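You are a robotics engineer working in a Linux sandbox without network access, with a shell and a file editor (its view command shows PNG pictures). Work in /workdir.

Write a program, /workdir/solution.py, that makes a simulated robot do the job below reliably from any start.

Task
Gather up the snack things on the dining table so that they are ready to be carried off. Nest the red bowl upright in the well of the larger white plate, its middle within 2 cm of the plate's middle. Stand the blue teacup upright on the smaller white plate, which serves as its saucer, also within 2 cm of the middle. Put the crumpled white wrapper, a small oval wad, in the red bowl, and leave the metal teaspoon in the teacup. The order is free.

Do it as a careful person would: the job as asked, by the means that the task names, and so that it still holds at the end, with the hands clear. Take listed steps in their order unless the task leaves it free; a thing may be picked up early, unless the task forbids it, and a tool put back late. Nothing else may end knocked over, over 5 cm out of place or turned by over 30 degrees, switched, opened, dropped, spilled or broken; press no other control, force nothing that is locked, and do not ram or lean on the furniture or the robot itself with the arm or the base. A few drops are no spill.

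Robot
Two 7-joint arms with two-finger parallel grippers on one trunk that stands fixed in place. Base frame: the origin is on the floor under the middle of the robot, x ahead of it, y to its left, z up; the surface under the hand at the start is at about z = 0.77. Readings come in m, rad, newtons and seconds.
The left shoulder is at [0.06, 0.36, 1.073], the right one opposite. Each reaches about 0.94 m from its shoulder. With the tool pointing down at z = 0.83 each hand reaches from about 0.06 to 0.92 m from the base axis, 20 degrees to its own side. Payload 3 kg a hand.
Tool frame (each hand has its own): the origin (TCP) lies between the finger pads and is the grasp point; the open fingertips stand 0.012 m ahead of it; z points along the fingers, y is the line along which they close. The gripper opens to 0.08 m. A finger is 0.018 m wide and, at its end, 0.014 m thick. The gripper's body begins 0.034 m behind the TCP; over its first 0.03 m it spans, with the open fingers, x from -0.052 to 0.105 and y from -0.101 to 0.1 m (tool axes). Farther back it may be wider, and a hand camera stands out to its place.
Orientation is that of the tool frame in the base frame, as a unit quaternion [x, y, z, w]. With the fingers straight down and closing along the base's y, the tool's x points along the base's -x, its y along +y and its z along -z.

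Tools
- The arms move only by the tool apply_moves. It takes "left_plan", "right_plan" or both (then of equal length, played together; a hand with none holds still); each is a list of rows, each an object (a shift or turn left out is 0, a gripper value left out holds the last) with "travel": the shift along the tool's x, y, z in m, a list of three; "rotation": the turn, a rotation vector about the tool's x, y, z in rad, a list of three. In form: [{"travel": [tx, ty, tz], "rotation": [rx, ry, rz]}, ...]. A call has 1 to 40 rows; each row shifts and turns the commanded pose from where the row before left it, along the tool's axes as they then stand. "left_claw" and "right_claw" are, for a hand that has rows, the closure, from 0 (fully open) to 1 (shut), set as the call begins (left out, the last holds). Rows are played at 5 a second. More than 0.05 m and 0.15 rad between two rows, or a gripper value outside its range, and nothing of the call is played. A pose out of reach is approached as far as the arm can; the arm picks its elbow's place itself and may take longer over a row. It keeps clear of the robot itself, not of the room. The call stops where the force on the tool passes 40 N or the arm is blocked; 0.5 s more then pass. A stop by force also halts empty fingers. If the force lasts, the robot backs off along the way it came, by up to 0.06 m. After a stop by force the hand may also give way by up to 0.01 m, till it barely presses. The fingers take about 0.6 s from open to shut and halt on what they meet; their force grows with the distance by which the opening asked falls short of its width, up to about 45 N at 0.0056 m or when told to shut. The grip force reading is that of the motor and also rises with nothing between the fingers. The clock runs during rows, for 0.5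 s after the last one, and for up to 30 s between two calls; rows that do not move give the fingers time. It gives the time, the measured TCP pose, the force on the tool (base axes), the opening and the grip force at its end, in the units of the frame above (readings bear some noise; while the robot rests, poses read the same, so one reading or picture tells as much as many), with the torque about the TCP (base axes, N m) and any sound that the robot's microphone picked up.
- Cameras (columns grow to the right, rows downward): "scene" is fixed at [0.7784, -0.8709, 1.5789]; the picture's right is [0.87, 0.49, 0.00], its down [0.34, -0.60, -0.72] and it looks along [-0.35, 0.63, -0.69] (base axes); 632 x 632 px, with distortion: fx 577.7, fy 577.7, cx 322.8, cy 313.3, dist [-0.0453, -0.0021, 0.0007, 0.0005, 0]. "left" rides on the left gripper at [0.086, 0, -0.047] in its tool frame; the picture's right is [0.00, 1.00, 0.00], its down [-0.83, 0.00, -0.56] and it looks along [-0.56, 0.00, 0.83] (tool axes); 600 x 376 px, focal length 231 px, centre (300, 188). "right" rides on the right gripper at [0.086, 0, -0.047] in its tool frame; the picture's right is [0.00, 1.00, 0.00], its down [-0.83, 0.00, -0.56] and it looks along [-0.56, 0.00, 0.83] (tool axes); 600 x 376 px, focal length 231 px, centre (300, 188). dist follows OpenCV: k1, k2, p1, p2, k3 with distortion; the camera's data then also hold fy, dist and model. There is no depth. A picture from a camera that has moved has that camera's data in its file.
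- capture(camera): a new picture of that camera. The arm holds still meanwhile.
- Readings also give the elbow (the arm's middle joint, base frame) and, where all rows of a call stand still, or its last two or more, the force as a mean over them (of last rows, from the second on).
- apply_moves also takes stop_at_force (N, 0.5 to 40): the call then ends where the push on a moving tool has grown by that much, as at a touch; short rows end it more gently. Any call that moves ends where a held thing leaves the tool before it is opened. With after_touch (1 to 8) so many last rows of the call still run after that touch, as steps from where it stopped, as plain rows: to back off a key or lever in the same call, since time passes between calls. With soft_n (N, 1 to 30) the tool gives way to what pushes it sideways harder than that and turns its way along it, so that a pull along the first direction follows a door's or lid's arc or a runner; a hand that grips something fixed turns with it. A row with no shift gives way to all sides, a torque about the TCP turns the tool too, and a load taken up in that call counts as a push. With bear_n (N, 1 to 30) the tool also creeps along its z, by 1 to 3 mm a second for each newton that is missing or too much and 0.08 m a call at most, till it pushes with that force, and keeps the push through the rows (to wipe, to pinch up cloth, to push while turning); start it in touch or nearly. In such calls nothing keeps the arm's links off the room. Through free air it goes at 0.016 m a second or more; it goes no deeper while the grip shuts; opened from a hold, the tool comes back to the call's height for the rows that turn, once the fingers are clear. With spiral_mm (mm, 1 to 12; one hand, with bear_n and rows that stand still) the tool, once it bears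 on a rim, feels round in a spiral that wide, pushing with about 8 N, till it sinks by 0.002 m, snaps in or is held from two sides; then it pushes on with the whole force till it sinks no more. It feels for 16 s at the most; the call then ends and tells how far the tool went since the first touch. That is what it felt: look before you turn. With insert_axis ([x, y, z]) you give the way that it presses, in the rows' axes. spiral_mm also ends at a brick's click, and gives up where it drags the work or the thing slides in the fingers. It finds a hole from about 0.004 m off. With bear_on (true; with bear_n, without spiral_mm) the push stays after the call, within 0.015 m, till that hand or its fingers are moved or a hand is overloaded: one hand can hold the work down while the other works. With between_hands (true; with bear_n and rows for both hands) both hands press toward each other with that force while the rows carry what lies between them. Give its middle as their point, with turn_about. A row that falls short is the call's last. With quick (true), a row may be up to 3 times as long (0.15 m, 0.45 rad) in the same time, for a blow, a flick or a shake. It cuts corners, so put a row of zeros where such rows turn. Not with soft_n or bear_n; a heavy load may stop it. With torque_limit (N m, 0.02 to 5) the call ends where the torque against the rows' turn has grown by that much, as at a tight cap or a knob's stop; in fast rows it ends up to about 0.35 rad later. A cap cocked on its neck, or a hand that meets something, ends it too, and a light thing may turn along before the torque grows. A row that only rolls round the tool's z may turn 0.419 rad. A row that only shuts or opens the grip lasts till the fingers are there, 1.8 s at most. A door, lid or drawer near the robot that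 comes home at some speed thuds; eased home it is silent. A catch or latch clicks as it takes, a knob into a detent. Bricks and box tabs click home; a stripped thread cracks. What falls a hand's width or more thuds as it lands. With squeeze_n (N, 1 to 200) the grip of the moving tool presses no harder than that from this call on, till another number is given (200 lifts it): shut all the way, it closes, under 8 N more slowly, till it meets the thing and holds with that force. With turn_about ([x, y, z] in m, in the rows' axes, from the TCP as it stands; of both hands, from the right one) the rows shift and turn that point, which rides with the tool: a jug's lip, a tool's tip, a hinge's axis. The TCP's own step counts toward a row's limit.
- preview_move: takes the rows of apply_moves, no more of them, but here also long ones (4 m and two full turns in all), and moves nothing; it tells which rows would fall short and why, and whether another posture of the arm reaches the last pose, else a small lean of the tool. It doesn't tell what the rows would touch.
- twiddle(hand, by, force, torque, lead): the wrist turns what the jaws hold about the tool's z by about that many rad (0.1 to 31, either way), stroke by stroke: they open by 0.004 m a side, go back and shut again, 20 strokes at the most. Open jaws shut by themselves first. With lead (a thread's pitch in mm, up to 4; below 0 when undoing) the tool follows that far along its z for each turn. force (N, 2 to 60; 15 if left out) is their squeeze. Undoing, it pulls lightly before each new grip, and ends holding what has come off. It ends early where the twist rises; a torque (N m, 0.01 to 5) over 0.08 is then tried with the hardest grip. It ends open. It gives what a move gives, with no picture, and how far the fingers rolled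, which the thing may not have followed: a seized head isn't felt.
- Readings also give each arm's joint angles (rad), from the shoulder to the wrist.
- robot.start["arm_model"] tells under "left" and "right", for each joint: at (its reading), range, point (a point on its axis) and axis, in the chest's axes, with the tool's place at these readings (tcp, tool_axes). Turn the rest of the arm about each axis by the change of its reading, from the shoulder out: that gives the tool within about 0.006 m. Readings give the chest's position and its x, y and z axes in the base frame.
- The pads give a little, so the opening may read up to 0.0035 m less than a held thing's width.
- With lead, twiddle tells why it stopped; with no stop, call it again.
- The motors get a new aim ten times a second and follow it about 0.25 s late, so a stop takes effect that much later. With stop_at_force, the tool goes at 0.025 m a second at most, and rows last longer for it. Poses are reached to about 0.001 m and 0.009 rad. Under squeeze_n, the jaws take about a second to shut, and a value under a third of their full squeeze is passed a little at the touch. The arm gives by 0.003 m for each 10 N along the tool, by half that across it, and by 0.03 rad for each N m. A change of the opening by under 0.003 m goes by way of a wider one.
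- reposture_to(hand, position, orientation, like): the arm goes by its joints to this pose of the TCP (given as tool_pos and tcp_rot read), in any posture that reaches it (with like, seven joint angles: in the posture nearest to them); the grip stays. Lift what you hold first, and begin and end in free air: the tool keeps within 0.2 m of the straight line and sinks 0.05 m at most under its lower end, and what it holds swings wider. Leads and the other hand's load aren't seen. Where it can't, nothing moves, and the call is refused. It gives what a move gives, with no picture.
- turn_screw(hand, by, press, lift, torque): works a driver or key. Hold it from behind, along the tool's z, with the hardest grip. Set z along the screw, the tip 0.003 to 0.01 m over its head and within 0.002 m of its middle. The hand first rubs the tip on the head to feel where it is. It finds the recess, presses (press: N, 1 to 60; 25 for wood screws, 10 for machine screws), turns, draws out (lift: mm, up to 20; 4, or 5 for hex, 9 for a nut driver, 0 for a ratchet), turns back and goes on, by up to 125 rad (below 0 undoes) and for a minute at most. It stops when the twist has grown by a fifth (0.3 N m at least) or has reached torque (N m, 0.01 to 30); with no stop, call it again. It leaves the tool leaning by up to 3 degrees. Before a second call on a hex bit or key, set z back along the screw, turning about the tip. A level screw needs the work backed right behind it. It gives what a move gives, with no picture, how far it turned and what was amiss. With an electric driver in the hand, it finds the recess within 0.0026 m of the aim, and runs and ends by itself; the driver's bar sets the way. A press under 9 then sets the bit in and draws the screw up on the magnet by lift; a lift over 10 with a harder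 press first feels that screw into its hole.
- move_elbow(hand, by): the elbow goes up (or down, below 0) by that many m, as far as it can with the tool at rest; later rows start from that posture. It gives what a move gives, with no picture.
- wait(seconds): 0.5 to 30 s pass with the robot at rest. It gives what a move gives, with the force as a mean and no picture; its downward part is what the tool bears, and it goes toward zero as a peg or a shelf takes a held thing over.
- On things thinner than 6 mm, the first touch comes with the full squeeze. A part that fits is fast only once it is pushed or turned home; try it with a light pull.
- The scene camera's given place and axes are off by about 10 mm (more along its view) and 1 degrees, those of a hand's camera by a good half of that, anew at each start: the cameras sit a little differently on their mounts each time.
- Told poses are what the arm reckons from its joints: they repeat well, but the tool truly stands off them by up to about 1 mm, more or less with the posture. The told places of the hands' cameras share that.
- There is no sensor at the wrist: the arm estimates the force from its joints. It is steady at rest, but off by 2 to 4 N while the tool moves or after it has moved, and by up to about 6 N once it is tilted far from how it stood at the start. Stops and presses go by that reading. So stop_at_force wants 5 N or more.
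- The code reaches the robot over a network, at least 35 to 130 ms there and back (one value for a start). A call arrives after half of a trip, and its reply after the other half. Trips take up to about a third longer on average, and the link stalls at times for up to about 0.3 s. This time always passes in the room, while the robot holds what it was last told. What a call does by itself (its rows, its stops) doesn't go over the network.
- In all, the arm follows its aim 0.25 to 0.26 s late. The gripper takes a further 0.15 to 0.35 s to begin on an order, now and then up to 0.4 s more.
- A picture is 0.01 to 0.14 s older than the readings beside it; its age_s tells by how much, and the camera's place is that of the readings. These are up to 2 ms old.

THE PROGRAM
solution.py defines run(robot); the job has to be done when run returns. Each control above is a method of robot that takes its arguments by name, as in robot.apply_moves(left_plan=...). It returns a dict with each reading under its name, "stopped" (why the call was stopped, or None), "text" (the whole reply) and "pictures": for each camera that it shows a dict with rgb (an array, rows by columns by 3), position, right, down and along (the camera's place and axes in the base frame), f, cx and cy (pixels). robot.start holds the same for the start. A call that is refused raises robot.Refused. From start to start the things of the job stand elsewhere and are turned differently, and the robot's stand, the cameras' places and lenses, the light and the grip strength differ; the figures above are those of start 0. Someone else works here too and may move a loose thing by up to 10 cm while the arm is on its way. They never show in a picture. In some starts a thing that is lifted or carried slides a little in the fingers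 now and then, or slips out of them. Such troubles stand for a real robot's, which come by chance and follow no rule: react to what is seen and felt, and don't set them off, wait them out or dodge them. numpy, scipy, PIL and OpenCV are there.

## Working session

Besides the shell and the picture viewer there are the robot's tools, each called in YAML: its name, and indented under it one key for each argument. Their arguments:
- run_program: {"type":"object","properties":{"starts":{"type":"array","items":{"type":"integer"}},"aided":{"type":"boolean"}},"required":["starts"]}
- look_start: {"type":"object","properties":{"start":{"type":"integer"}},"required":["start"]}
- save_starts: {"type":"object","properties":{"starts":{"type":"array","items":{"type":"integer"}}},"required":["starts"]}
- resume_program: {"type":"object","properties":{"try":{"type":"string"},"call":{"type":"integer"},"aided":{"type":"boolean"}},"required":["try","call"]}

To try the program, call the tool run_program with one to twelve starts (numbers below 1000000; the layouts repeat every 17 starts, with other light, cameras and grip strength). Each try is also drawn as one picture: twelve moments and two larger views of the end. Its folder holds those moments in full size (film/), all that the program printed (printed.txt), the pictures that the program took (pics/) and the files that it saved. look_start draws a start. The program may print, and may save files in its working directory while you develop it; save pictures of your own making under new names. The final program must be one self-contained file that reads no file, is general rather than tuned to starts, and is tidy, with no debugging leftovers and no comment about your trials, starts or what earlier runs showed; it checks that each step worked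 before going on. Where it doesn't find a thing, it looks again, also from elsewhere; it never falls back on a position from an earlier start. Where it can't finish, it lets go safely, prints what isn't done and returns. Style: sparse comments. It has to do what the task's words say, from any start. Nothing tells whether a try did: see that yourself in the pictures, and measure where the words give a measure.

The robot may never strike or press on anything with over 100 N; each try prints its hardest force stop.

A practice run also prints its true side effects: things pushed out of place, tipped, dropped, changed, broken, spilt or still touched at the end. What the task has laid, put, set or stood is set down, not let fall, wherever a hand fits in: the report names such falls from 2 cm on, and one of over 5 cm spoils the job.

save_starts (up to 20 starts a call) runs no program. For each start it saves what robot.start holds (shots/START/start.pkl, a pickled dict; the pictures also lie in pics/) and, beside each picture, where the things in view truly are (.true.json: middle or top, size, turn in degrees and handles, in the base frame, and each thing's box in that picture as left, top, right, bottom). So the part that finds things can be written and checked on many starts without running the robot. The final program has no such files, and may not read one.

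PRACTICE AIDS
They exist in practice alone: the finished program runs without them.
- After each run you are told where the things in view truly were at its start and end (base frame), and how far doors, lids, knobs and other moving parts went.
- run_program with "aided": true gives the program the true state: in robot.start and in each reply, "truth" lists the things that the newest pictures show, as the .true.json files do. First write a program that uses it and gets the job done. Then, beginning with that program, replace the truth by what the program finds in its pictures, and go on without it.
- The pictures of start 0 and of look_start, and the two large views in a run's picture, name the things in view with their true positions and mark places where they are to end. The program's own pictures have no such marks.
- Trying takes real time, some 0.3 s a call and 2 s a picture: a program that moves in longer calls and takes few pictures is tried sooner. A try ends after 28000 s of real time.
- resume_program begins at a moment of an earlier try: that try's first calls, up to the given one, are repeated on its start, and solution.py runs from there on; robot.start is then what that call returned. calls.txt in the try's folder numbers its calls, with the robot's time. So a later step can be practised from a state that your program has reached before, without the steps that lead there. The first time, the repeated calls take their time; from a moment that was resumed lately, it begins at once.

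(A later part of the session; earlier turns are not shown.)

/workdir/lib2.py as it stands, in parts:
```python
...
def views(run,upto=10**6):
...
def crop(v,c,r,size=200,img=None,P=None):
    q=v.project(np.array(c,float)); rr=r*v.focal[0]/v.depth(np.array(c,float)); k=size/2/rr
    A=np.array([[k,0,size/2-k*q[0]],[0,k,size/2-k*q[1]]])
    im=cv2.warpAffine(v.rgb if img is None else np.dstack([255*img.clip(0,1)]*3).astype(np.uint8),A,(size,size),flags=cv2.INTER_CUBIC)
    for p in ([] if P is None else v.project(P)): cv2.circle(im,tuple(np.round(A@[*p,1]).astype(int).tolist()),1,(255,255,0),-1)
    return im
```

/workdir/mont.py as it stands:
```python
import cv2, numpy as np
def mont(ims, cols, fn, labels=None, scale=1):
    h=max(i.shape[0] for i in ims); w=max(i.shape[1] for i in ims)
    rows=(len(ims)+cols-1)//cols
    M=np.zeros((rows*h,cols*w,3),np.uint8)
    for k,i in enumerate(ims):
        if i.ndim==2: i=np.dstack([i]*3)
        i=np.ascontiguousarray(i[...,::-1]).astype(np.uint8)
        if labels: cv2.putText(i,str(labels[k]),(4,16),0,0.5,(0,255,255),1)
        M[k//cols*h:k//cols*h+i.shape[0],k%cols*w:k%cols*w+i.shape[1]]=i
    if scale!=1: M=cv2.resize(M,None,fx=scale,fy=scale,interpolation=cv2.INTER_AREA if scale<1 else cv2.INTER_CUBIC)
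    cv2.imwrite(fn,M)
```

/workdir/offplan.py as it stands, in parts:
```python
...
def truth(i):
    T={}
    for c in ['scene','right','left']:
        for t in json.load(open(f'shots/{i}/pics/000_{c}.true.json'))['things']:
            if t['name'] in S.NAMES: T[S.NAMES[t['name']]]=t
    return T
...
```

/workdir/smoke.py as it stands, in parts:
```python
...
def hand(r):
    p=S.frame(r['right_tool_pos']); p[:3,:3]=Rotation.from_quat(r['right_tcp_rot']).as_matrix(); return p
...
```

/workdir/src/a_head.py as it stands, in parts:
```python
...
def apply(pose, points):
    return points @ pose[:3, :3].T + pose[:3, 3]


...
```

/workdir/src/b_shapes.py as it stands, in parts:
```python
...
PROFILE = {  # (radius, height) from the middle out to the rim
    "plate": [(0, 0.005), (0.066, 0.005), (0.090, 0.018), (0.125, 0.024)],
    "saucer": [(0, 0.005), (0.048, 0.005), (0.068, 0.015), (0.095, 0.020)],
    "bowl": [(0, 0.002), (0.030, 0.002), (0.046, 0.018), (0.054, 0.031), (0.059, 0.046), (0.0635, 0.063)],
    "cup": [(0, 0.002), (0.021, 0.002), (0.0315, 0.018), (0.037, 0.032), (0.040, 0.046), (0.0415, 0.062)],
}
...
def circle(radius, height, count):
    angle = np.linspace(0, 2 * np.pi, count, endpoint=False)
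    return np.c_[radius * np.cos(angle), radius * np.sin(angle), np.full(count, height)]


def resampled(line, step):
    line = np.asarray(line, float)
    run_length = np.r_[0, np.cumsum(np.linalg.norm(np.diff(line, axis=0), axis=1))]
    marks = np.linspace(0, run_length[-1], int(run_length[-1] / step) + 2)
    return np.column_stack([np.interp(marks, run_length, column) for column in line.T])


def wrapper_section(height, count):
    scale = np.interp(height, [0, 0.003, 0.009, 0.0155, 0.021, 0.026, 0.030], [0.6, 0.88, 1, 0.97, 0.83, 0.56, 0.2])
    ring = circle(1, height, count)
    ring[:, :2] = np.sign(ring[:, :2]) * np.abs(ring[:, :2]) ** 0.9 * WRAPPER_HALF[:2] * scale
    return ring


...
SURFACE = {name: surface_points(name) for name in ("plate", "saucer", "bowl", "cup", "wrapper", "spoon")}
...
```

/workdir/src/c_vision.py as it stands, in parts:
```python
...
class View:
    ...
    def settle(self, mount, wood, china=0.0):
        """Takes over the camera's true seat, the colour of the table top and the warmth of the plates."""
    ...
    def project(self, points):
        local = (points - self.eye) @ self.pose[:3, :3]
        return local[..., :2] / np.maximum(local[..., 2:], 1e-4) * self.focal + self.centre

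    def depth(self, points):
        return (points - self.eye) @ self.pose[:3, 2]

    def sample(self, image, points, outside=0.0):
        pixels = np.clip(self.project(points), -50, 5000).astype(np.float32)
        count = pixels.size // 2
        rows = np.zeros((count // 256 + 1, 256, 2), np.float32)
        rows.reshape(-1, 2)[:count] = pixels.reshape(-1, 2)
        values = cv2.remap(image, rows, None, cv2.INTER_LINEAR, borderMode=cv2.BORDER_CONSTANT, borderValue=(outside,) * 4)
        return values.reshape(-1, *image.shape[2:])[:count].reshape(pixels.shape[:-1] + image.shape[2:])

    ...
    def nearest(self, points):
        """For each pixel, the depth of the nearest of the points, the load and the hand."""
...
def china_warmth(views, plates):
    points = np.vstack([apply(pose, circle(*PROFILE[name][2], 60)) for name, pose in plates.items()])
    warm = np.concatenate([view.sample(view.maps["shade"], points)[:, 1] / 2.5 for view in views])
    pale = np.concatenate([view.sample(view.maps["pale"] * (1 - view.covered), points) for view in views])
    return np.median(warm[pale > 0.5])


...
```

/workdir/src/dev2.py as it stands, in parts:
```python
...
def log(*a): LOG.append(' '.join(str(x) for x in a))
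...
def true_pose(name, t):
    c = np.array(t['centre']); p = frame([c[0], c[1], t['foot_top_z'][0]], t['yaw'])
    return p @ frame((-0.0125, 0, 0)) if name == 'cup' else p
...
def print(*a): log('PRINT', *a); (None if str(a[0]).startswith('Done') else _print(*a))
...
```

```bash
cd /workdir && cat src/g_job.py src/dev2.py; cat build.sh rp.py wr.py lib2.py
```

```text
# ---------------------------------------------------------------- the job

HOVER = 0.085
SURVEY = [  # x and y of the point looked at; the camera's distance; the hand's yaw and pitch
    (0.52, -0.50, 0.42, -60, 30), (0.50, -0.42, 0.44, 0, 5), (0.56, -0.10, 0.40, 0, 25),
    (0.50, -0.15, 0.38, 100, 10), (0.56, -0.28, 0.40, 180, 30), (0.50, -0.45, 0.40, 150, 2),
    (0.42, -0.20, 0.36, 120, 25), (0.62, -0.05, 0.36, 60, 20), (0.50, -0.56, 0.36, 30, 20), (0.38, -0.38, 0.38, -30, 15),
]
HELD_WIDTH = {"cup": (0.0015, 0.010), "bowl": (0.0015, 0.012), "wrapper": (0.034, 0.066), "spoon": (0.0012, 0.012)}
RELEASE = {"cup": 0.02, "bowl": 0.02, "wrapper": 0.014, "spoon": 0.018}


class Job:
    def __init__(self, robot):
        self.robot = robot
        self.arm = Arm(robot, "right")
        self.scene = None
        self.held = None
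        self.moves = dict.fromkeys(HOLDER, 0)
        self.done = dict.fromkeys(HOLDER, False)

    # ---- looking

    @property
    def load(self):
        return self.scene.load(self.held) if self.held else None

    def look(self):
        view = View(self.robot.capture(camera="right")["pictures"]["right"], self.arm.pose, self.arm.opening, self.load)
        if self.scene:
            view.settle(self.scene.mount, self.scene.wood)
        return view

    def tour(self):
        for x, y, distance, yaw, pitch in SURVEY:
            pose = viewpoint(np.array([x, y, TABLE_Z]), distance, yaw, pitch)
            if self.arm.reaches(pose):
                self.travel(pose)
                yield self.look()

    def survey(self):
        views, seat = [], None
        for view in self.tour():
            views.append(view)
            seat = calibrate(views, wood_colour(views)) if len(views) >= 6 else None
            if seat:
                break
        if not seat:
            raise Setback("the plates were not seen well enough to measure by")
        self.scene = Scene(views, wood_colour(views), *seat)

    def close_looks(self, name):
        """Pictures of a thing's last known place from up to three sides."""
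        target = self.scene.cloud([name]).mean(axis=0)
        others = self.scene.obstacles([name, HOLDER.get(name), *self.scene.group(name)])
        eyes = []

        def drawbacks(pose):
            eye = apply(pose, CAMERA)
            yield sum(5 * max(0, 1 - np.linalg.norm(eye - other) / 0.16) for other in eyes)
            yield 4 - others.gap(np.linspace(target, eye, 13)[3:], 0.06) / 0.015

        for distance in (0.27, 0.29, 0.34):
            poses = [viewpoint(target, distance, yaw, pitch) for yaw in range(-90, 200, 30) for pitch in (0, 10, 22, 32)]
            options = [(2 * effort(self.arm.pose, pose) + abs(tilt(pose) - 28) / 20, pose) for pose in poses]
            for _, pose in cheapest(options, drawbacks, 10):
                if self.arm.reaches(pose):
                    self.travel(pose)
                    eyes.append(apply(pose, CAMERA))
                    yield self.look()
                    break

    def locate(self, name):
        """Finds a thing afresh; gives the pictures that show it."""
        scene, views = self.scene, []
        for view in itertools.chain(self.close_looks(name) if name in scene.things else (), self.tour()):
            views = views[-1:] + [view]
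            if scene.find(views, name):
                # One picture does not tell whether a flat thing lies on a plate's rim or under it.
                if len(views) > 1 or name in VESSELS or name in scene.inside or not scene.meets_plate(name, scene.things[name]):
                    break
            elif len(views) > 1 and scene.find([view], name):
                views = [view]
                break
        else:
            scene.inside.discard(name)
            raise Blocked(f"the {name} is nowhere to be seen")
        scene.refresh(view, [name])
        scene.carve(views)
        return views

    def confirm(self, name):
        if self.scene.is_gone(self.look(), name):
            raise Setback(f"the {name} is not where it was")

    def is_placed(self, name):
        scene, holder = self.scene, HOLDER[name]
        if holder not in scene.things:
            self.locate(holder)
        views = self.locate(name)
        if name not in VESSELS:
            return name in scene.inside
        if apart(scene.things[name], scene.things[holder]) < 0.1 and not scene.find(views, holder):
            self.locate(holder)
        off = apart(scene.things[name] @ frame(MIDDLE[name]), scene.things[holder])
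        return off < (0.012 if self.moves[name] < 3 else 0.016)

    # ---- choosing

    def ranked_grasps(self, name, firm, wary):
        thing = self.scene.things[name]
        own, others = Obstacles(self.scene.cloud([name])), self.scene.obstacles([name], wary)

        def tightness(grasp):
            way = [backed(thing @ grasp.pose, distance) for distance in (0, 0.025, 0.055, HOVER)]
            yield crowding(own.finger_gap(way[0], grasp.opening) - 0.002, 0.004)
            yield crowding(own.body_gap(way[0]) - 0.002, 0.006)
            yield crowding(min(others.finger_gap(pose, grasp.opening) for pose in way[:2]) - 0.001, 0.008)
            yield crowding(min(others.body_gap(pose) for pose in way) - 0.003, 0.025)

        options = [(grasp.cost + effort(self.arm.pose, thing @ grasp.pose), grasp) for grasp in grasps(name) if grasp.firm or not firm]
        return cheapest(options, tightness, 12)

    def ranked_places(self, grasp, start, holder, wary, count):
        """Hand poses for letting go in the holder or, with none, on the table; the best first."""
        scene, name = self.scene, grasp.name
        own, others = Obstacles(scene.cloud([holder] if holder else [])), scene.obstacles([holder, *scene.group(name)], wary)
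        opening, load = (self.arm.opening if self.held else sum(HELD_WIDTH[name]) / 2) + RELEASE[name], scene.load(grasp)

        def tightness(pose):
            yield crowding(own.finger_gap(pose, opening) - 0.002, 0.004)
            yield crowding(own.body_gap(pose) - 0.002, 0.008)
            yield crowding(others.gap(apply(pose, load)) - 0.004, 0.004)
            yield crowding(min(others.body_gap(way) for way in (pose, backed(pose, 0.05))) - 0.003, 0.03)

        rests = resting_poses(name, scene.things[holder]) if holder else sorted(scene.free_poses(name), key=lambda pair: pair[0])[:150]
        return cheapest([(cost + effort(start, rest @ grasp.hold), rest @ grasp.hold) for cost, rest in rests], tightness, count)

    def over(self, grasp, place, holder):
        """The pose above a place at which the load clears the holder's rim."""
        rim = self.scene.cloud([holder])[:, 2].max() if holder else self.scene.table
        margin = 0.04 if holder in VESSELS else 0.022
        return raised(place, rim + margin - apply(place, self.scene.load(grasp))[:, 2].min())

    def choose_grasp(self, name, holder, wary):
        plans = []
        for cost, grasp in self.ranked_grasps(name, bool(holder), wary):
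            pose = self.scene.things[name] @ grasp.pose
            plans += [(cost + more, grasp, pose, place) for more, place in self.ranked_places(grasp, pose, holder, wary, 2)]
        for _, grasp, pose, place in sorted(plans, key=lambda plan: plan[0]):
            if self.arm.reaches(backed(pose, HOVER), pose, backed(pose, 0.04), self.over(grasp, place, holder), place):
                return grasp
        return None

    def choose_place(self, holder):
        for wary in (True, False):
            for _, place in self.ranked_places(self.held, self.arm.pose, holder, wary, 6):
                if self.arm.reaches(self.over(self.held, place, holder), place):
                    return place
        raise Blocked(f"there is no room to put the {self.held.name} down")

    def lookout(self, holder, over):
        """A pose at or near this one from which the load does not hide the holder."""
        view, others = self.look(), self.scene.obstacles()
        sights = [(view, view.nearest(NOTHING))]

        def cost(pose):
            shown = Sighting(sights, holder, self.arm.pose @ np.linalg.inv(pose) @ self.scene.things[holder]).shown
            return (apart(pose, over) + apart(pose, self.arm.pose) + max(0, (0.6 if holder in VESSELS else 0.3) - shown)
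                    + crowding(others.path_gap([pose, pose], self.arm.opening, self.load), 0.02))

        return min([over] + [shifted(over, shift) for shift in circle(0.06, 0.01, 12)], key=cost)

    # ---- handling

    def travel(self, goal, opening=FULL_OPEN):
        if self.held:
            self.arm.move(*self.scene.obstacles().route(self.arm.pose, goal, self.arm.opening, self.load), step=0.035, ease=True)
        elif self.scene:
            self.arm.move(*self.scene.obstacles().route(self.arm.pose, goal, max(self.arm.opening, opening), None), opening=opening)
        else:
            self.arm.move(goal)

    def pick(self, grasp):
        scene, arm, name = self.scene, self.arm, grasp.name
        pose = scene.things[name] @ grasp.pose
        self.travel(backed(pose, HOVER), grasp.opening)
        self.confirm(name)
        arm.move(backed(pose, 0.035), step=0.025)
        self.confirm(name)
        flat = scene.things[name][2, 3] < scene.table + 0.003
        left = arm.feel(pose, (0.006 if flat else 0.003) * (name == "spoon"))
        if left > (0.004 if flat else 0.007):
            raise Setback(f"the fingers met something above the {name}")
        if name == "wrapper":
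            arm.grip(0.03, squeeze=3)
            arm.grip(arm.opening - 0.007, squeeze=14)
        else:
            if name == "spoon":
                arm.move(raised(arm.pose, 0.0008))
            arm.grip(0)
        if not (arm.holds and HELD_WIDTH[name][0] < arm.opening < HELD_WIDTH[name][1]):
            raise Setback(f"the fingers did not close on the {name}")
        self.held, scene.lifted = grasp, name
        self.moves[name] += 1
        arm.move(raised(arm.pose, 0.008), raised(backed(arm.pose, 0.02), 0.008), step=0.008)

    def put_down(self, holder):
        name, place = self.held.name, self.choose_place(holder)
        over = self.over(self.held, place, holder)
        if holder:
            lookout = self.lookout(holder, over)
            for pose in [over] if lookout is over else [lookout, over]:
                self.travel(pose)
                self.confirm(holder)
        else:
            self.travel(over)
        left = self.arm.feel(place, 0.0 if holder in VESSELS else 0.004)
        if left > (0.025 if name == "wrapper" else 0.015):
            raise Setback(f"the {name} met something on its way down")
        if holder:
            self.confirm(holder)
        self.let_go()
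        if holder in VESSELS:
            self.scene.inside.add(name)
        self.arm.move(backed(self.arm.pose, 0.06), step=0.015)

    def let_go(self):
        self.scene.note(self.held.name, self.arm.pose @ np.linalg.inv(self.held.hold))
        opening = self.arm.opening + RELEASE[self.held.name]
        self.held = self.scene.lifted = None
        self.arm.grip(opening)
        if self.arm.opening < opening - 0.0008:
            # Fingers that press outward on the bowl would lift it.
            self.arm.grip(self.arm.opening - 0.0035)

    def deliver(self, holder):
        """Puts the load down; rises and looks for the holder again where that goes wrong."""
        for _ in range(3):
            try:
                return self.put_down(holder)
            except Setback as setback:
                if not (self.held and self.arm.holds) or isinstance(setback, Blocked):
                    raise
                print(f"{self.held.name}: {setback}")
            self.arm.move(raised(self.arm.pose, 0.05), step=0.015)
            if holder:
                self.locate(holder)
        raise Setback(f"the {self.held.name} could not be put down")

    def bring(self, name):
        """Takes a thing to its holder or, where it lies too tightly for that, out into the open."""
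        for wary, holder in itertools.product((True, False), (HOLDER[name], None)):
            grasp = self.choose_grasp(name, holder, wary)
            if grasp:
                self.pick(grasp)
                return self.deliver(holder)
        raise Blocked(f"there is no room to take the {name}")

    def free_hand(self):
        """Sets down whatever the hand still holds and draws it back."""
        arm = self.arm
        if self.held and arm.holds:
            with contextlib.suppress(Setback):
                self.deliver(None)
        if self.held and arm.holds:
            with contextlib.suppress(Setback):
                arm.feel(raised(arm.pose, self.scene.table - apply(arm.pose, self.load)[:, 2].min()), 0.004)
        with contextlib.suppress(Setback):
            if self.held:
                self.let_go()
            elif arm.reading["right_grasp_force"] > 1.5:
                arm.grip(arm.opening + 0.02)
            if arm.pose[2, 3] < TABLE_Z + 0.13:
                arm.move(backed(arm.pose, 0.05), raised(backed(arm.pose, 0.05), 0.03), step=0.015)

    def see_to(self, name):
        for attempt in range(7):
            try:
                self.done[name] = self.is_placed(name)
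                if self.done[name] or attempt == 6:
                    return
                self.bring(name)
            except Setback as setback:
                print(f"{name}: {setback}")
                self.done[name] = False
                self.free_hand()
                if isinstance(setback, Blocked):
                    return

    def clear_left_arm(self):
        left = Arm(self.robot, "left")
        if left.pose[1, 3] < 0.3:
            with contextlib.suppress(Setback):
                left.move(raised(left.pose, 1.2 - left.pose[2, 3]), tool((0.53, 0.335, 1.2), 45))

    def work(self):
        self.clear_left_arm()
        self.survey()
        for _ in range(4):
            before = dict(self.moves)
            for name in HOLDER:
                self.see_to(name)
            if self.moves == before and all(self.done.values()):
                return

    def withdraw(self):
        self.free_hand()
        with contextlib.suppress(Setback):
            self.travel(tool((0.40, -0.32, 1.10), 30))


def run(robot):
    job = Job(robot)
    try:
        job.work()
    except Setback as setback:
        print(f"Stopped: {setback}")
    finally:
        job.withdraw()
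    for name, holder in HOLDER.items():
        print(f"{'Done' if job.done[name] else 'NOT done'}: {name} {'on' if name in VESSELS else 'in'} the {holder}")


import pickle, time, traceback
NAMES = {'stoneware bowl': 'bowl', 'dinner plate': 'plate', 'dessert plate': 'saucer', 'teacup': 'cup', 'crumpled wrapper': 'wrapper', 'teaspoon': 'spoon'}
LOG = []
def log(*a): LOG.append(' '.join(str(x) for x in a))
class Spy:
    def __init__(s, robot):
        s.r = robot; s.start = robot.start; s.Refused = robot.Refused; s.log = []; s.truth = {}; s.n = 0; s.job = None
        s.note(robot.start)
    def note(s, r):
        for t in r.get('truth', []):
            if t['name'] in NAMES: s.truth[NAMES[t['name']]] = t
    def __getattr__(s, k):
        def call(**kw):
            r = getattr(s.r, k)(**kw); s.n += 1
            s.note(r); s.log.append((k, kw if k != 'apply_moves' else None, {a: b for a, b in r.items() if a != 'text'}))
            if k == 'apply_moves':
                side = 'right' if 'right_plan' in kw else 'left'
                h = s.job and s.job.held; t = h and s.truth.get(h.name); rel = ''
                if t: rel = 'rel%s tilt %s' % (np.round(Rotation.from_quat(r['right_tcp_rot']).inv().apply(np.array(t['centre']) - r['right_tool_pos']) * 1000).astype(int).tolist(), t['tilt'])
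                log(s.n, r['time_s'], side[0], len(kw[side + '_plan']), ' '.join('%s=%.2f' % (a[-5:], b) for a, b in kw.items() if 'plan' not in a), r[side + '_tool_pos'], 'w', r[side + '_gripper_width'], r[side + '_grasp_force'], 'F', r[side + '_force'], rel, (r['stopped'] or '')[:85], {a: b for a, b in r.items() if 'sound' in a or 'heard' in a} or '', r['left_elbow'] if side == 'left' else '')
            if k == 'preview_move' and 'short' in r['text']: log(s.n, 'preview', r['text'][:160].replace('\n', ' '))
            if k == 'capture': log(s.n, 'capture')
            return r
        return call
def true_pose(name, t):
    c = np.array(t['centre']); p = frame([c[0], c[1], t['foot_top_z'][0]], t['yaw'])
    return p @ frame((-0.0125, 0, 0)) if name == 'cup' else p
SPY = None
def err(name, pose):
    t = SPY.truth.get(name)
    if not t: return ''
    return 'err %.1f yaw %.0f tilt %s' % (apart(pose, true_pose(name, t)) * 1000, (heading(pose) - t['yaw'] + 180) % 360 - 180, t['tilt'])
def wrap_method(cls, name, after):
    old = getattr(cls, name)
    def new(self, *a, **k):
        t = time.process_time(); r = old(self, *a, **k); after(self, r, time.process_time() - t, *a, **k); return r
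    setattr(cls, name, new)
MATCH = []
wrap_method(Scene, 'match', lambda s, r, t, *a: MATCH.append('%.2f/%.1f' % (merit(r), r.shown)))
def after_find(s, r, t, views, name):
    log('   FIND', name, len(views), r, MATCH, *((s.things[name][:3, 3].round(3), round(heading(s.things[name])), round(tilt(s.things[name])), err(name, s.things[name])) if r else ()), '%.1fs' % t); MATCH.clear()
wrap_method(Scene, 'find_loose', after_find)
_nested = nested
def nested(sights, name, holder):
    r = _nested(sights, name, holder); log('   NESTED', name, '%.2f/%.1f' % (r.score, r.shown)); return r
def after_gone(s, r, t, view, name):
    g = fitted(s.sights([view], name), name, s.things[name], level_spread(name, 0.002), rounds=4)
    if g.shown > 0.1: log('   GONE?', name, r, '%.2f/%.2f' % (g.score, g.shown), 'shift %.1f' % (apart(g.pose, s.things[name]) * 1000), err(name, s.things[name]), 'z %.3f' % view.eye[2])
wrap_method(Scene, 'is_gone', after_gone)
wrap_method(Job, 'choose_grasp', lambda s, r, t, name, holder, wary: log('   GRASP', name, holder, wary, r and (coordinates(r.pose).round(3).tolist(), round(r.cost, 1), coordinates(s.scene.things[name] @ r.pose).round(2).tolist()), '%.1fs' % t))
wrap_method(Job, 'choose_place', lambda s, r, t, holder: log('   PLACE', holder, coordinates(r).round(3).tolist(), '%.1fs' % t))
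wrap_method(Job, 'survey', lambda s, r, t: log('   SURVEY', round(s.scene.table, 4), (s.scene.mount[:3, 3] * 1000).round(1), len(s.scene.room.sure), len(s.scene.room.maybe), '%.1fs' % t))
wrap_method(Job, 'is_placed', lambda s, r, t, name: log('   PLACED?', name, r, '%.1f' % (apart(s.scene.things[name], s.scene.things[HOLDER[name]]) * 1000)))
_init = Job.__init__
def init(self, robot): _init(self, robot); robot.job = self
Job.__init__ = init
_print, _run = print, run
def print(*a): log('PRINT', *a); (None if str(a[0]).startswith('Done') else _print(*a))
def run(robot):
    global SPY
    SPY = Spy(robot)
    try: _run(SPY)
    except Exception: log(traceback.format_exc()); raise
    finally:
        open('log.txt', 'w').write('\n'.join(LOG) + '\n'); pickle.dump((robot.start, SPY.log), open('log.pkl', 'wb'))
#!/bin/sh
cd /workdir/src && cat a_head.py b_shapes.py c_vision.py d_arm.py e_plan.py f_scene.py g_job.py "$@" > ../solution.py && python3 -m py_compile ../solution.py && wc -l ../solution.py
"""replay a dev log through the current solution until the calls differ"""
import solution as S, numpy as np, pickle, sys
class End(Exception): pass
class Replay:
    Refused=KeyError
    def __init__(s,run,stop): s.start,s.L=pickle.load(open(f'runs/{run}/log.pkl','rb')); s.L=[l for l in s.L]; s.i=0; s.stop=stop
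    def __getattr__(s,k):
        def call(**kw):
            if k=='preview_move':
                if s.i<len(s.L) and s.L[s.i][0]==k: s.i+=1; return dict(s.L[s.i-1][2],text='')
                return {'text':''}
            while s.i<len(s.L) and s.L[s.i][0]=='preview_move': s.i+=1
            if s.i>=min(s.stop,len(s.L)) or s.L[s.i][0]!=k: raise End(s.i,k)
            s.i+=1; return dict(s.L[s.i-1][2],text='')
        return call
def scene_at(run,n):
    """scene built from the survey and every later picture's truth at call n"""
    st,L=pickle.load(open(f'runs/{run}/log.pkl','rb')); vs=[]; truth={}
    for k,kw,r in L[:n]:
        if k=='apply_moves': last=r
        for t in r.get('truth',[]):
            if t['name'] in S.NAMES: truth[S.NAMES[t['name']]]=t
        if k=='capture':
            a=S.Arm(type('R',(),{'start':last}),'right'); vs.append((S.View(r['pictures']['right'],a.pose,a.opening),dict(truth),a))
    class R:
        start=last; Refused=KeyError
        def preview_move(**k): return {}
    R.truth=vs[5][1]; S.SPY=R
    j=S.Job(R); V=[v[0] for v in vs[:6]]; w=S.wood_colour(V); j.scene=sc=S.Scene(V,w,*S.calibrate(V,w))
    for v,t,a in vs[6:]:
        v.settle(sc.mount,w)
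        if a.pose[2,3]>0.93 and not a.holds: sc.room.carve(v,{n:S.true_pose(n,x) for n,x in t.items() if x['tilt']<5})
    sc.room.update(); R.truth=truth
    for n,t in truth.items():
        p=S.true_pose(n,t)
        if S.apart(p,sc.things[n])>0.01:
            sc.things[n]=p
            if n in S.NEEDED_INSIDE and p[2,3]>0.773: sc.inside.add(n)
    S.LOG.clear(); return j,vs
from lib2 import *
import sys
rows={}
for i in (2,3,6,7,12,13,14,16):
    vs,w,m,t=views(f'011_start{i}',180 if i==7 else 999)
    ch=S.china_warmth(vs[:6],{n:S.true_pose(n,vs[5].truth[n]) for n in S.RING})
    for k,v in enumerate(vs):
        v.settle(m,w,ch); T=v.truth if k>5 else vs[5].truth
        if v.holds and abs(v.hand[:3,3]-T['wrapper']['centre']).max()<0.04: continue
        tw=T['wrapper']; inb=np.hypot(*(np.array(tw['centre'])-T['bowl']['centre'])[:2])<0.03; onp=not inb and tw['centre'][2]>0.788
        others=[S.true_pose(n,x) for n,x in T.items() if n in S.VESSELS]
        pts=np.vstack([S.apply(S.true_pose(n,x),S.SURFACE[n]) for n,x in T.items() if n!='wrapper' and x['tilt']<6]); sg=[(v,v.nearest(pts))]
        P=S.frame((*tw['centre'][:2],tw['centre'][2]-0.0155),tw['yaw']); d=np.linalg.norm(v.eye-P[:3,3]); high=v.hand[2,3]>0.93
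        if inb:
            if S.apart(v.hand,P)<0.08 and high: s=S.nested(sg,'wrapper',S.true_pose('bowl',T['bowl'])); rows.setdefault('nested',[]).append((s.score,s.shown,0))
        else:
            s=S.fitted(sg,'wrapper',P,S.level_spread('wrapper',0.004))
            if s.shown>0.5 and (high or d<0.2): rows.setdefault(('plate' if onp else 'table',('far' if d>0.36 else 'insp') if high else 'low'),[]).append((s.score,s.shown,1000*S.apart(s.pose,P)))
            B=S.true_pose('bowl',T['bowl'])
            if S.apart(v.hand,B)<0.08 and high: s=S.nested(sg,'wrapper',B); rows.setdefault('empty',[]).append((s.score,s.shown,0))
        if high:
            C=S.candidates(v,'wrapper',0.77,3); F=[S.fitted(sg,'wrapper',p,S.level_spread('wrapper',0.005)) for p in C]
            if not inb and s.shown>0.7: rows.setdefault(('cand',onp),[]).append((float(any(S.apart(p,P)<0.02 for p in C)),1,0))
            for f in F:
                if S.apart(f.pose,P)>0.04 and all(S.apart(f.pose,o)>0.04 for o in others):
                    rows.setdefault('false',[]).append((S.merit(f),f.shown,0))
                    if S.merit(f)>0.45: print('false',i,v.n,round(f.score,2),round(f.shown,2),f.pose[:2,3])
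for k,r in sorted(rows.items(),key=str):
    r=np.array(r); print(k,len(r),'score',np.percentile(r[:,0],[0,5,25,50,95,100]),'err',np.percentile(r[:,2],[50,95,100]))
import solution as S, numpy as np, pickle, cv2, glob, time
from mont import mont
np.set_printoptions(precision=2,suppress=True,linewidth=200)
def views(run,upto=10**6):
    st,L=pickle.load(open(f'runs/{run}/log.pkl','rb')); vs=[]; truth={}
    for n,(k,kw,r) in enumerate(L[:upto],1):
        if k=='apply_moves': last=r
        for t in r.get('truth',[]):
            if t['name'] in S.NAMES: truth[S.NAMES[t['name']]]=t
        if k=='capture':
            a=S.Arm(type('R',(),{'start':last}),'right'); v=S.View(r['pictures']['right'],a.pose,a.opening)
            v.n,v.truth,v.hand,v.rgb,v.holds=n,dict(truth),a.pose,r['pictures']['right']['rgb'],a.holds; vs.append(v)
    try: w,m,t=pickle.load(open(f'runs/{run}/cal.pkl','rb'))
    except FileNotFoundError:
        w=S.wood_colour(vs[:6]); m,t=S.calibrate(vs[:6],w); pickle.dump((w,m,t),open(f'runs/{run}/cal.pkl','wb'))
    for v in vs: v.settle(m,w)
    return vs,w,m,t
def crop(v,c,r,size=200,img=None,P=None):
    q=v.project(np.array(c,float)); rr=r*v.focal[0]/v.depth(np.array(c,float)); k=size/2/rr
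    A=np.array([[k,0,size/2-k*q[0]],[0,k,size/2-k*q[1]]])
    im=cv2.warpAffine(v.rgb if img is None else np.dstack([255*img.clip(0,1)]*3).astype(np.uint8),A,(size,size),flags=cv2.INTER_CUBIC)
    for p in ([] if P is None else v.project(P)): cv2.circle(im,tuple(np.round(A@[*p,1]).astype(int).tolist()),1,(255,255,0),-1)
    return im
```

```bash
cd /workdir && cat > t7.py <<'E'
from lib2 import *
vs,w,m,t=views('011_start7',180)
ch=S.china_warmth(vs[:6],{n:S.true_pose(n,vs[5].truth[n]) for n in S.RING})
ims=[];ms=[]
for v in vs:
    v.settle(m,w,ch)
    if v.n>92 and v.hand[2,3]>0.93:
        c=v.truth['wrapper']['centre']
        q=v.project(np.array(c))
        if 30<q[0]<570 and 30<q[1]<340:
            ims.append(crop(v,c,0.11,200)); ms.append(crop(v,c,0.11,200,v.maps['paper']))
print(len(ims), vs[-1].truth['wrapper'])
ims=ims[:12];ms=ms[:12]
cv2.imwrite('v.png',np.vstack([np.hstack(ims[:6]),np.hstack(ms[:6]),np.hstack(ims[6:12]),np.hstack(ms[6:12])])[...,::-1])
E
python3 t7.py
```

```text
15 {'name': 'crumpled wrapper', 'centre': [0.499, -0.151, 0.793], 'size': [0.105, 0.062, 0.031], 'yaw': 32.0, 'tilt': 141, 'foot_top_z': [0.76, 0.826]}
```

View /workdir/v.png

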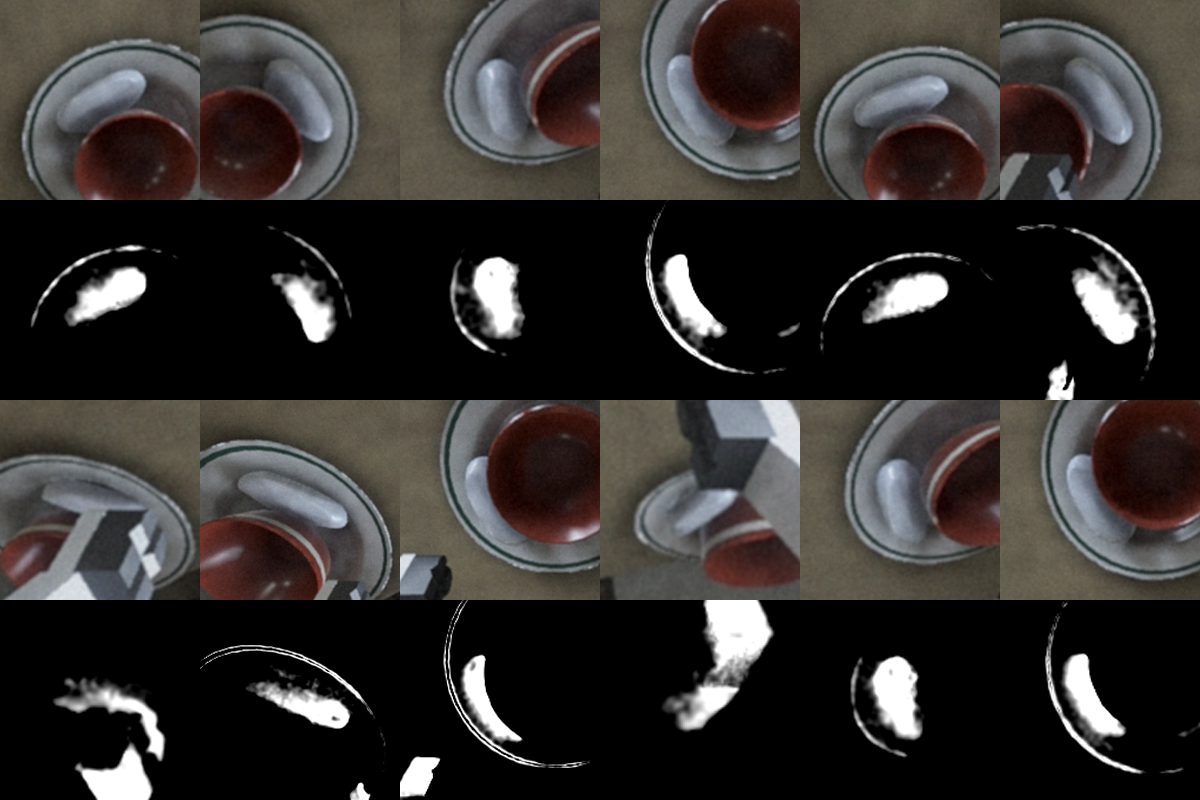

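```bash
cd /workdir && ls runs | tr '\n' ' '; cat > wc.py <<'E'
from lib2 import *
import os
for run in sorted(glob.glob('runs/01*_start*')):
    run=os.path.basename(run)
    if not os.path.exists(f'runs/{run}/log.pkl'): continue
    vs,w,m,t=views(run,90)
    T=vs[5].truth; ch=S.china_warmth(vs[:6],{n:S.true_pose(n,T[n]) for n in S.RING})
    P=S.true_pose('wrapper',T['wrapper']); pts=S.apply(P,np.vstack([S.wrapper_section(z,30) for z in (0.021,0.026,0.03)]))
    others=np.vstack([S.apply(S.true_pose(n,x),S.SURFACE[n]) for n,x in T.items() if n in S.VESSELS])
    W=[];C=[];L=[];LC=[]
    for v in vs[:6]:
        near=v.nearest(others); warm=cv2.GaussianBlur(v.maps['shade'][...,1]/2.5,(0,0),1.0)
        ok=(v.sample(near,pts)>v.depth(pts)-0.012)&(v.sample(v.maps['pale'],pts)>0.3); W+=list(v.sample(warm,pts)[ok]); L+=list(v.sample(v.maps['light'],pts)[ok])
        for n in S.RING:
            q=S.apply(S.true_pose(n,T[n]),np.vstack([S.circle(r,z,40) for r,z in S.resampled(S.PROFILE[n][:3],0.012)]))
            ok=(v.sample(near,q)>v.depth(q)-0.012)&(v.sample(v.maps['pale'],q)>0.5); C+=list(v.sample(warm,q)[ok]); LC+=list(v.sample(v.maps['light'],q)[ok])
    print(run,'china %.3f'%ch,'wrapper',(np.percentile(W,[10,50,90])-ch).round(2),'plates',(np.percentile(C,[1,10,90])-ch).round(2),'light',np.median(L).round(2),np.median(LC).round(2))
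E
python3 wc.py
```

```text
002_start0 003_start0 004_start0 004_start3 005_start0 006_start0 007_start0 008_start0 009_start1 009_start10 009_start11 009_start14 009_start15 009_start2 009_start4 009_start5 009_start6 009_start7 009_start8 009_start9 010_start2 010_start3 010_start4 010_start6 011_start12 011_start13 011_start14 011_start16 011_start2 011_start3 011_start6 011_start7 010_start2 china -0.033 wrapper [-0.1  -0.08 -0.04] plates [-0.04 -0.01  0.02] light 0.62 0.58
010_start3 china -0.013 wrapper [-0.09 -0.07  0.03] plates [-0.03 -0.03  0.03] light 0.57 0.52
010_start4 china -0.029 wrapper [-0.09 -0.07  0.04] plates [-0.09 -0.05  0.04] light 0.54 0.58
010_start6 china -0.012 wrapper [-0.08 -0.06  0.03] plates [-0.03 -0.02  0.02] light 0.52 0.47
011_start12 china -0.022 wrapper [-0.09 -0.07 -0.03] plates [-0.03 -0.02  0.02] light 0.61 0.57
011_start13 china -0.015 wrapper [-0.08 -0.06  0.03] plates [-0.04 -0.02  0.02] light 0.53 0.59
011_start14 china 0.004 wrapper [-0.08 -0.03  0.01] plates [-0.03 -0.02  0.01] light 0.54 0.57
011_start16 china 0.004 wrapper [-0.09 -0.08 -0.04] plates [-0.03 -0.02  0.01] light 0.57 0.59
011_start2 china -0.033 wrapper [-0.1  -0.08 -0.04] plates [-0.04 -0.01  0.02] light 0.61 0.58
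011_start3 china -0.013 wrapper [-0.09 -0.08  0.03] plates [-0.03 -0.03  0.03] light 0.56 0.52
011_start6 china -0.012 wrapper [-0.08 -0.06  0.02] plates [-0.03 -0.02  0.02] light 0.51 0.47
011_start7 china -0.013 wrapper [-0.09 -0.07  0.01] plates [-0.03 -0.02  0.03] light 0.6 0.57
```

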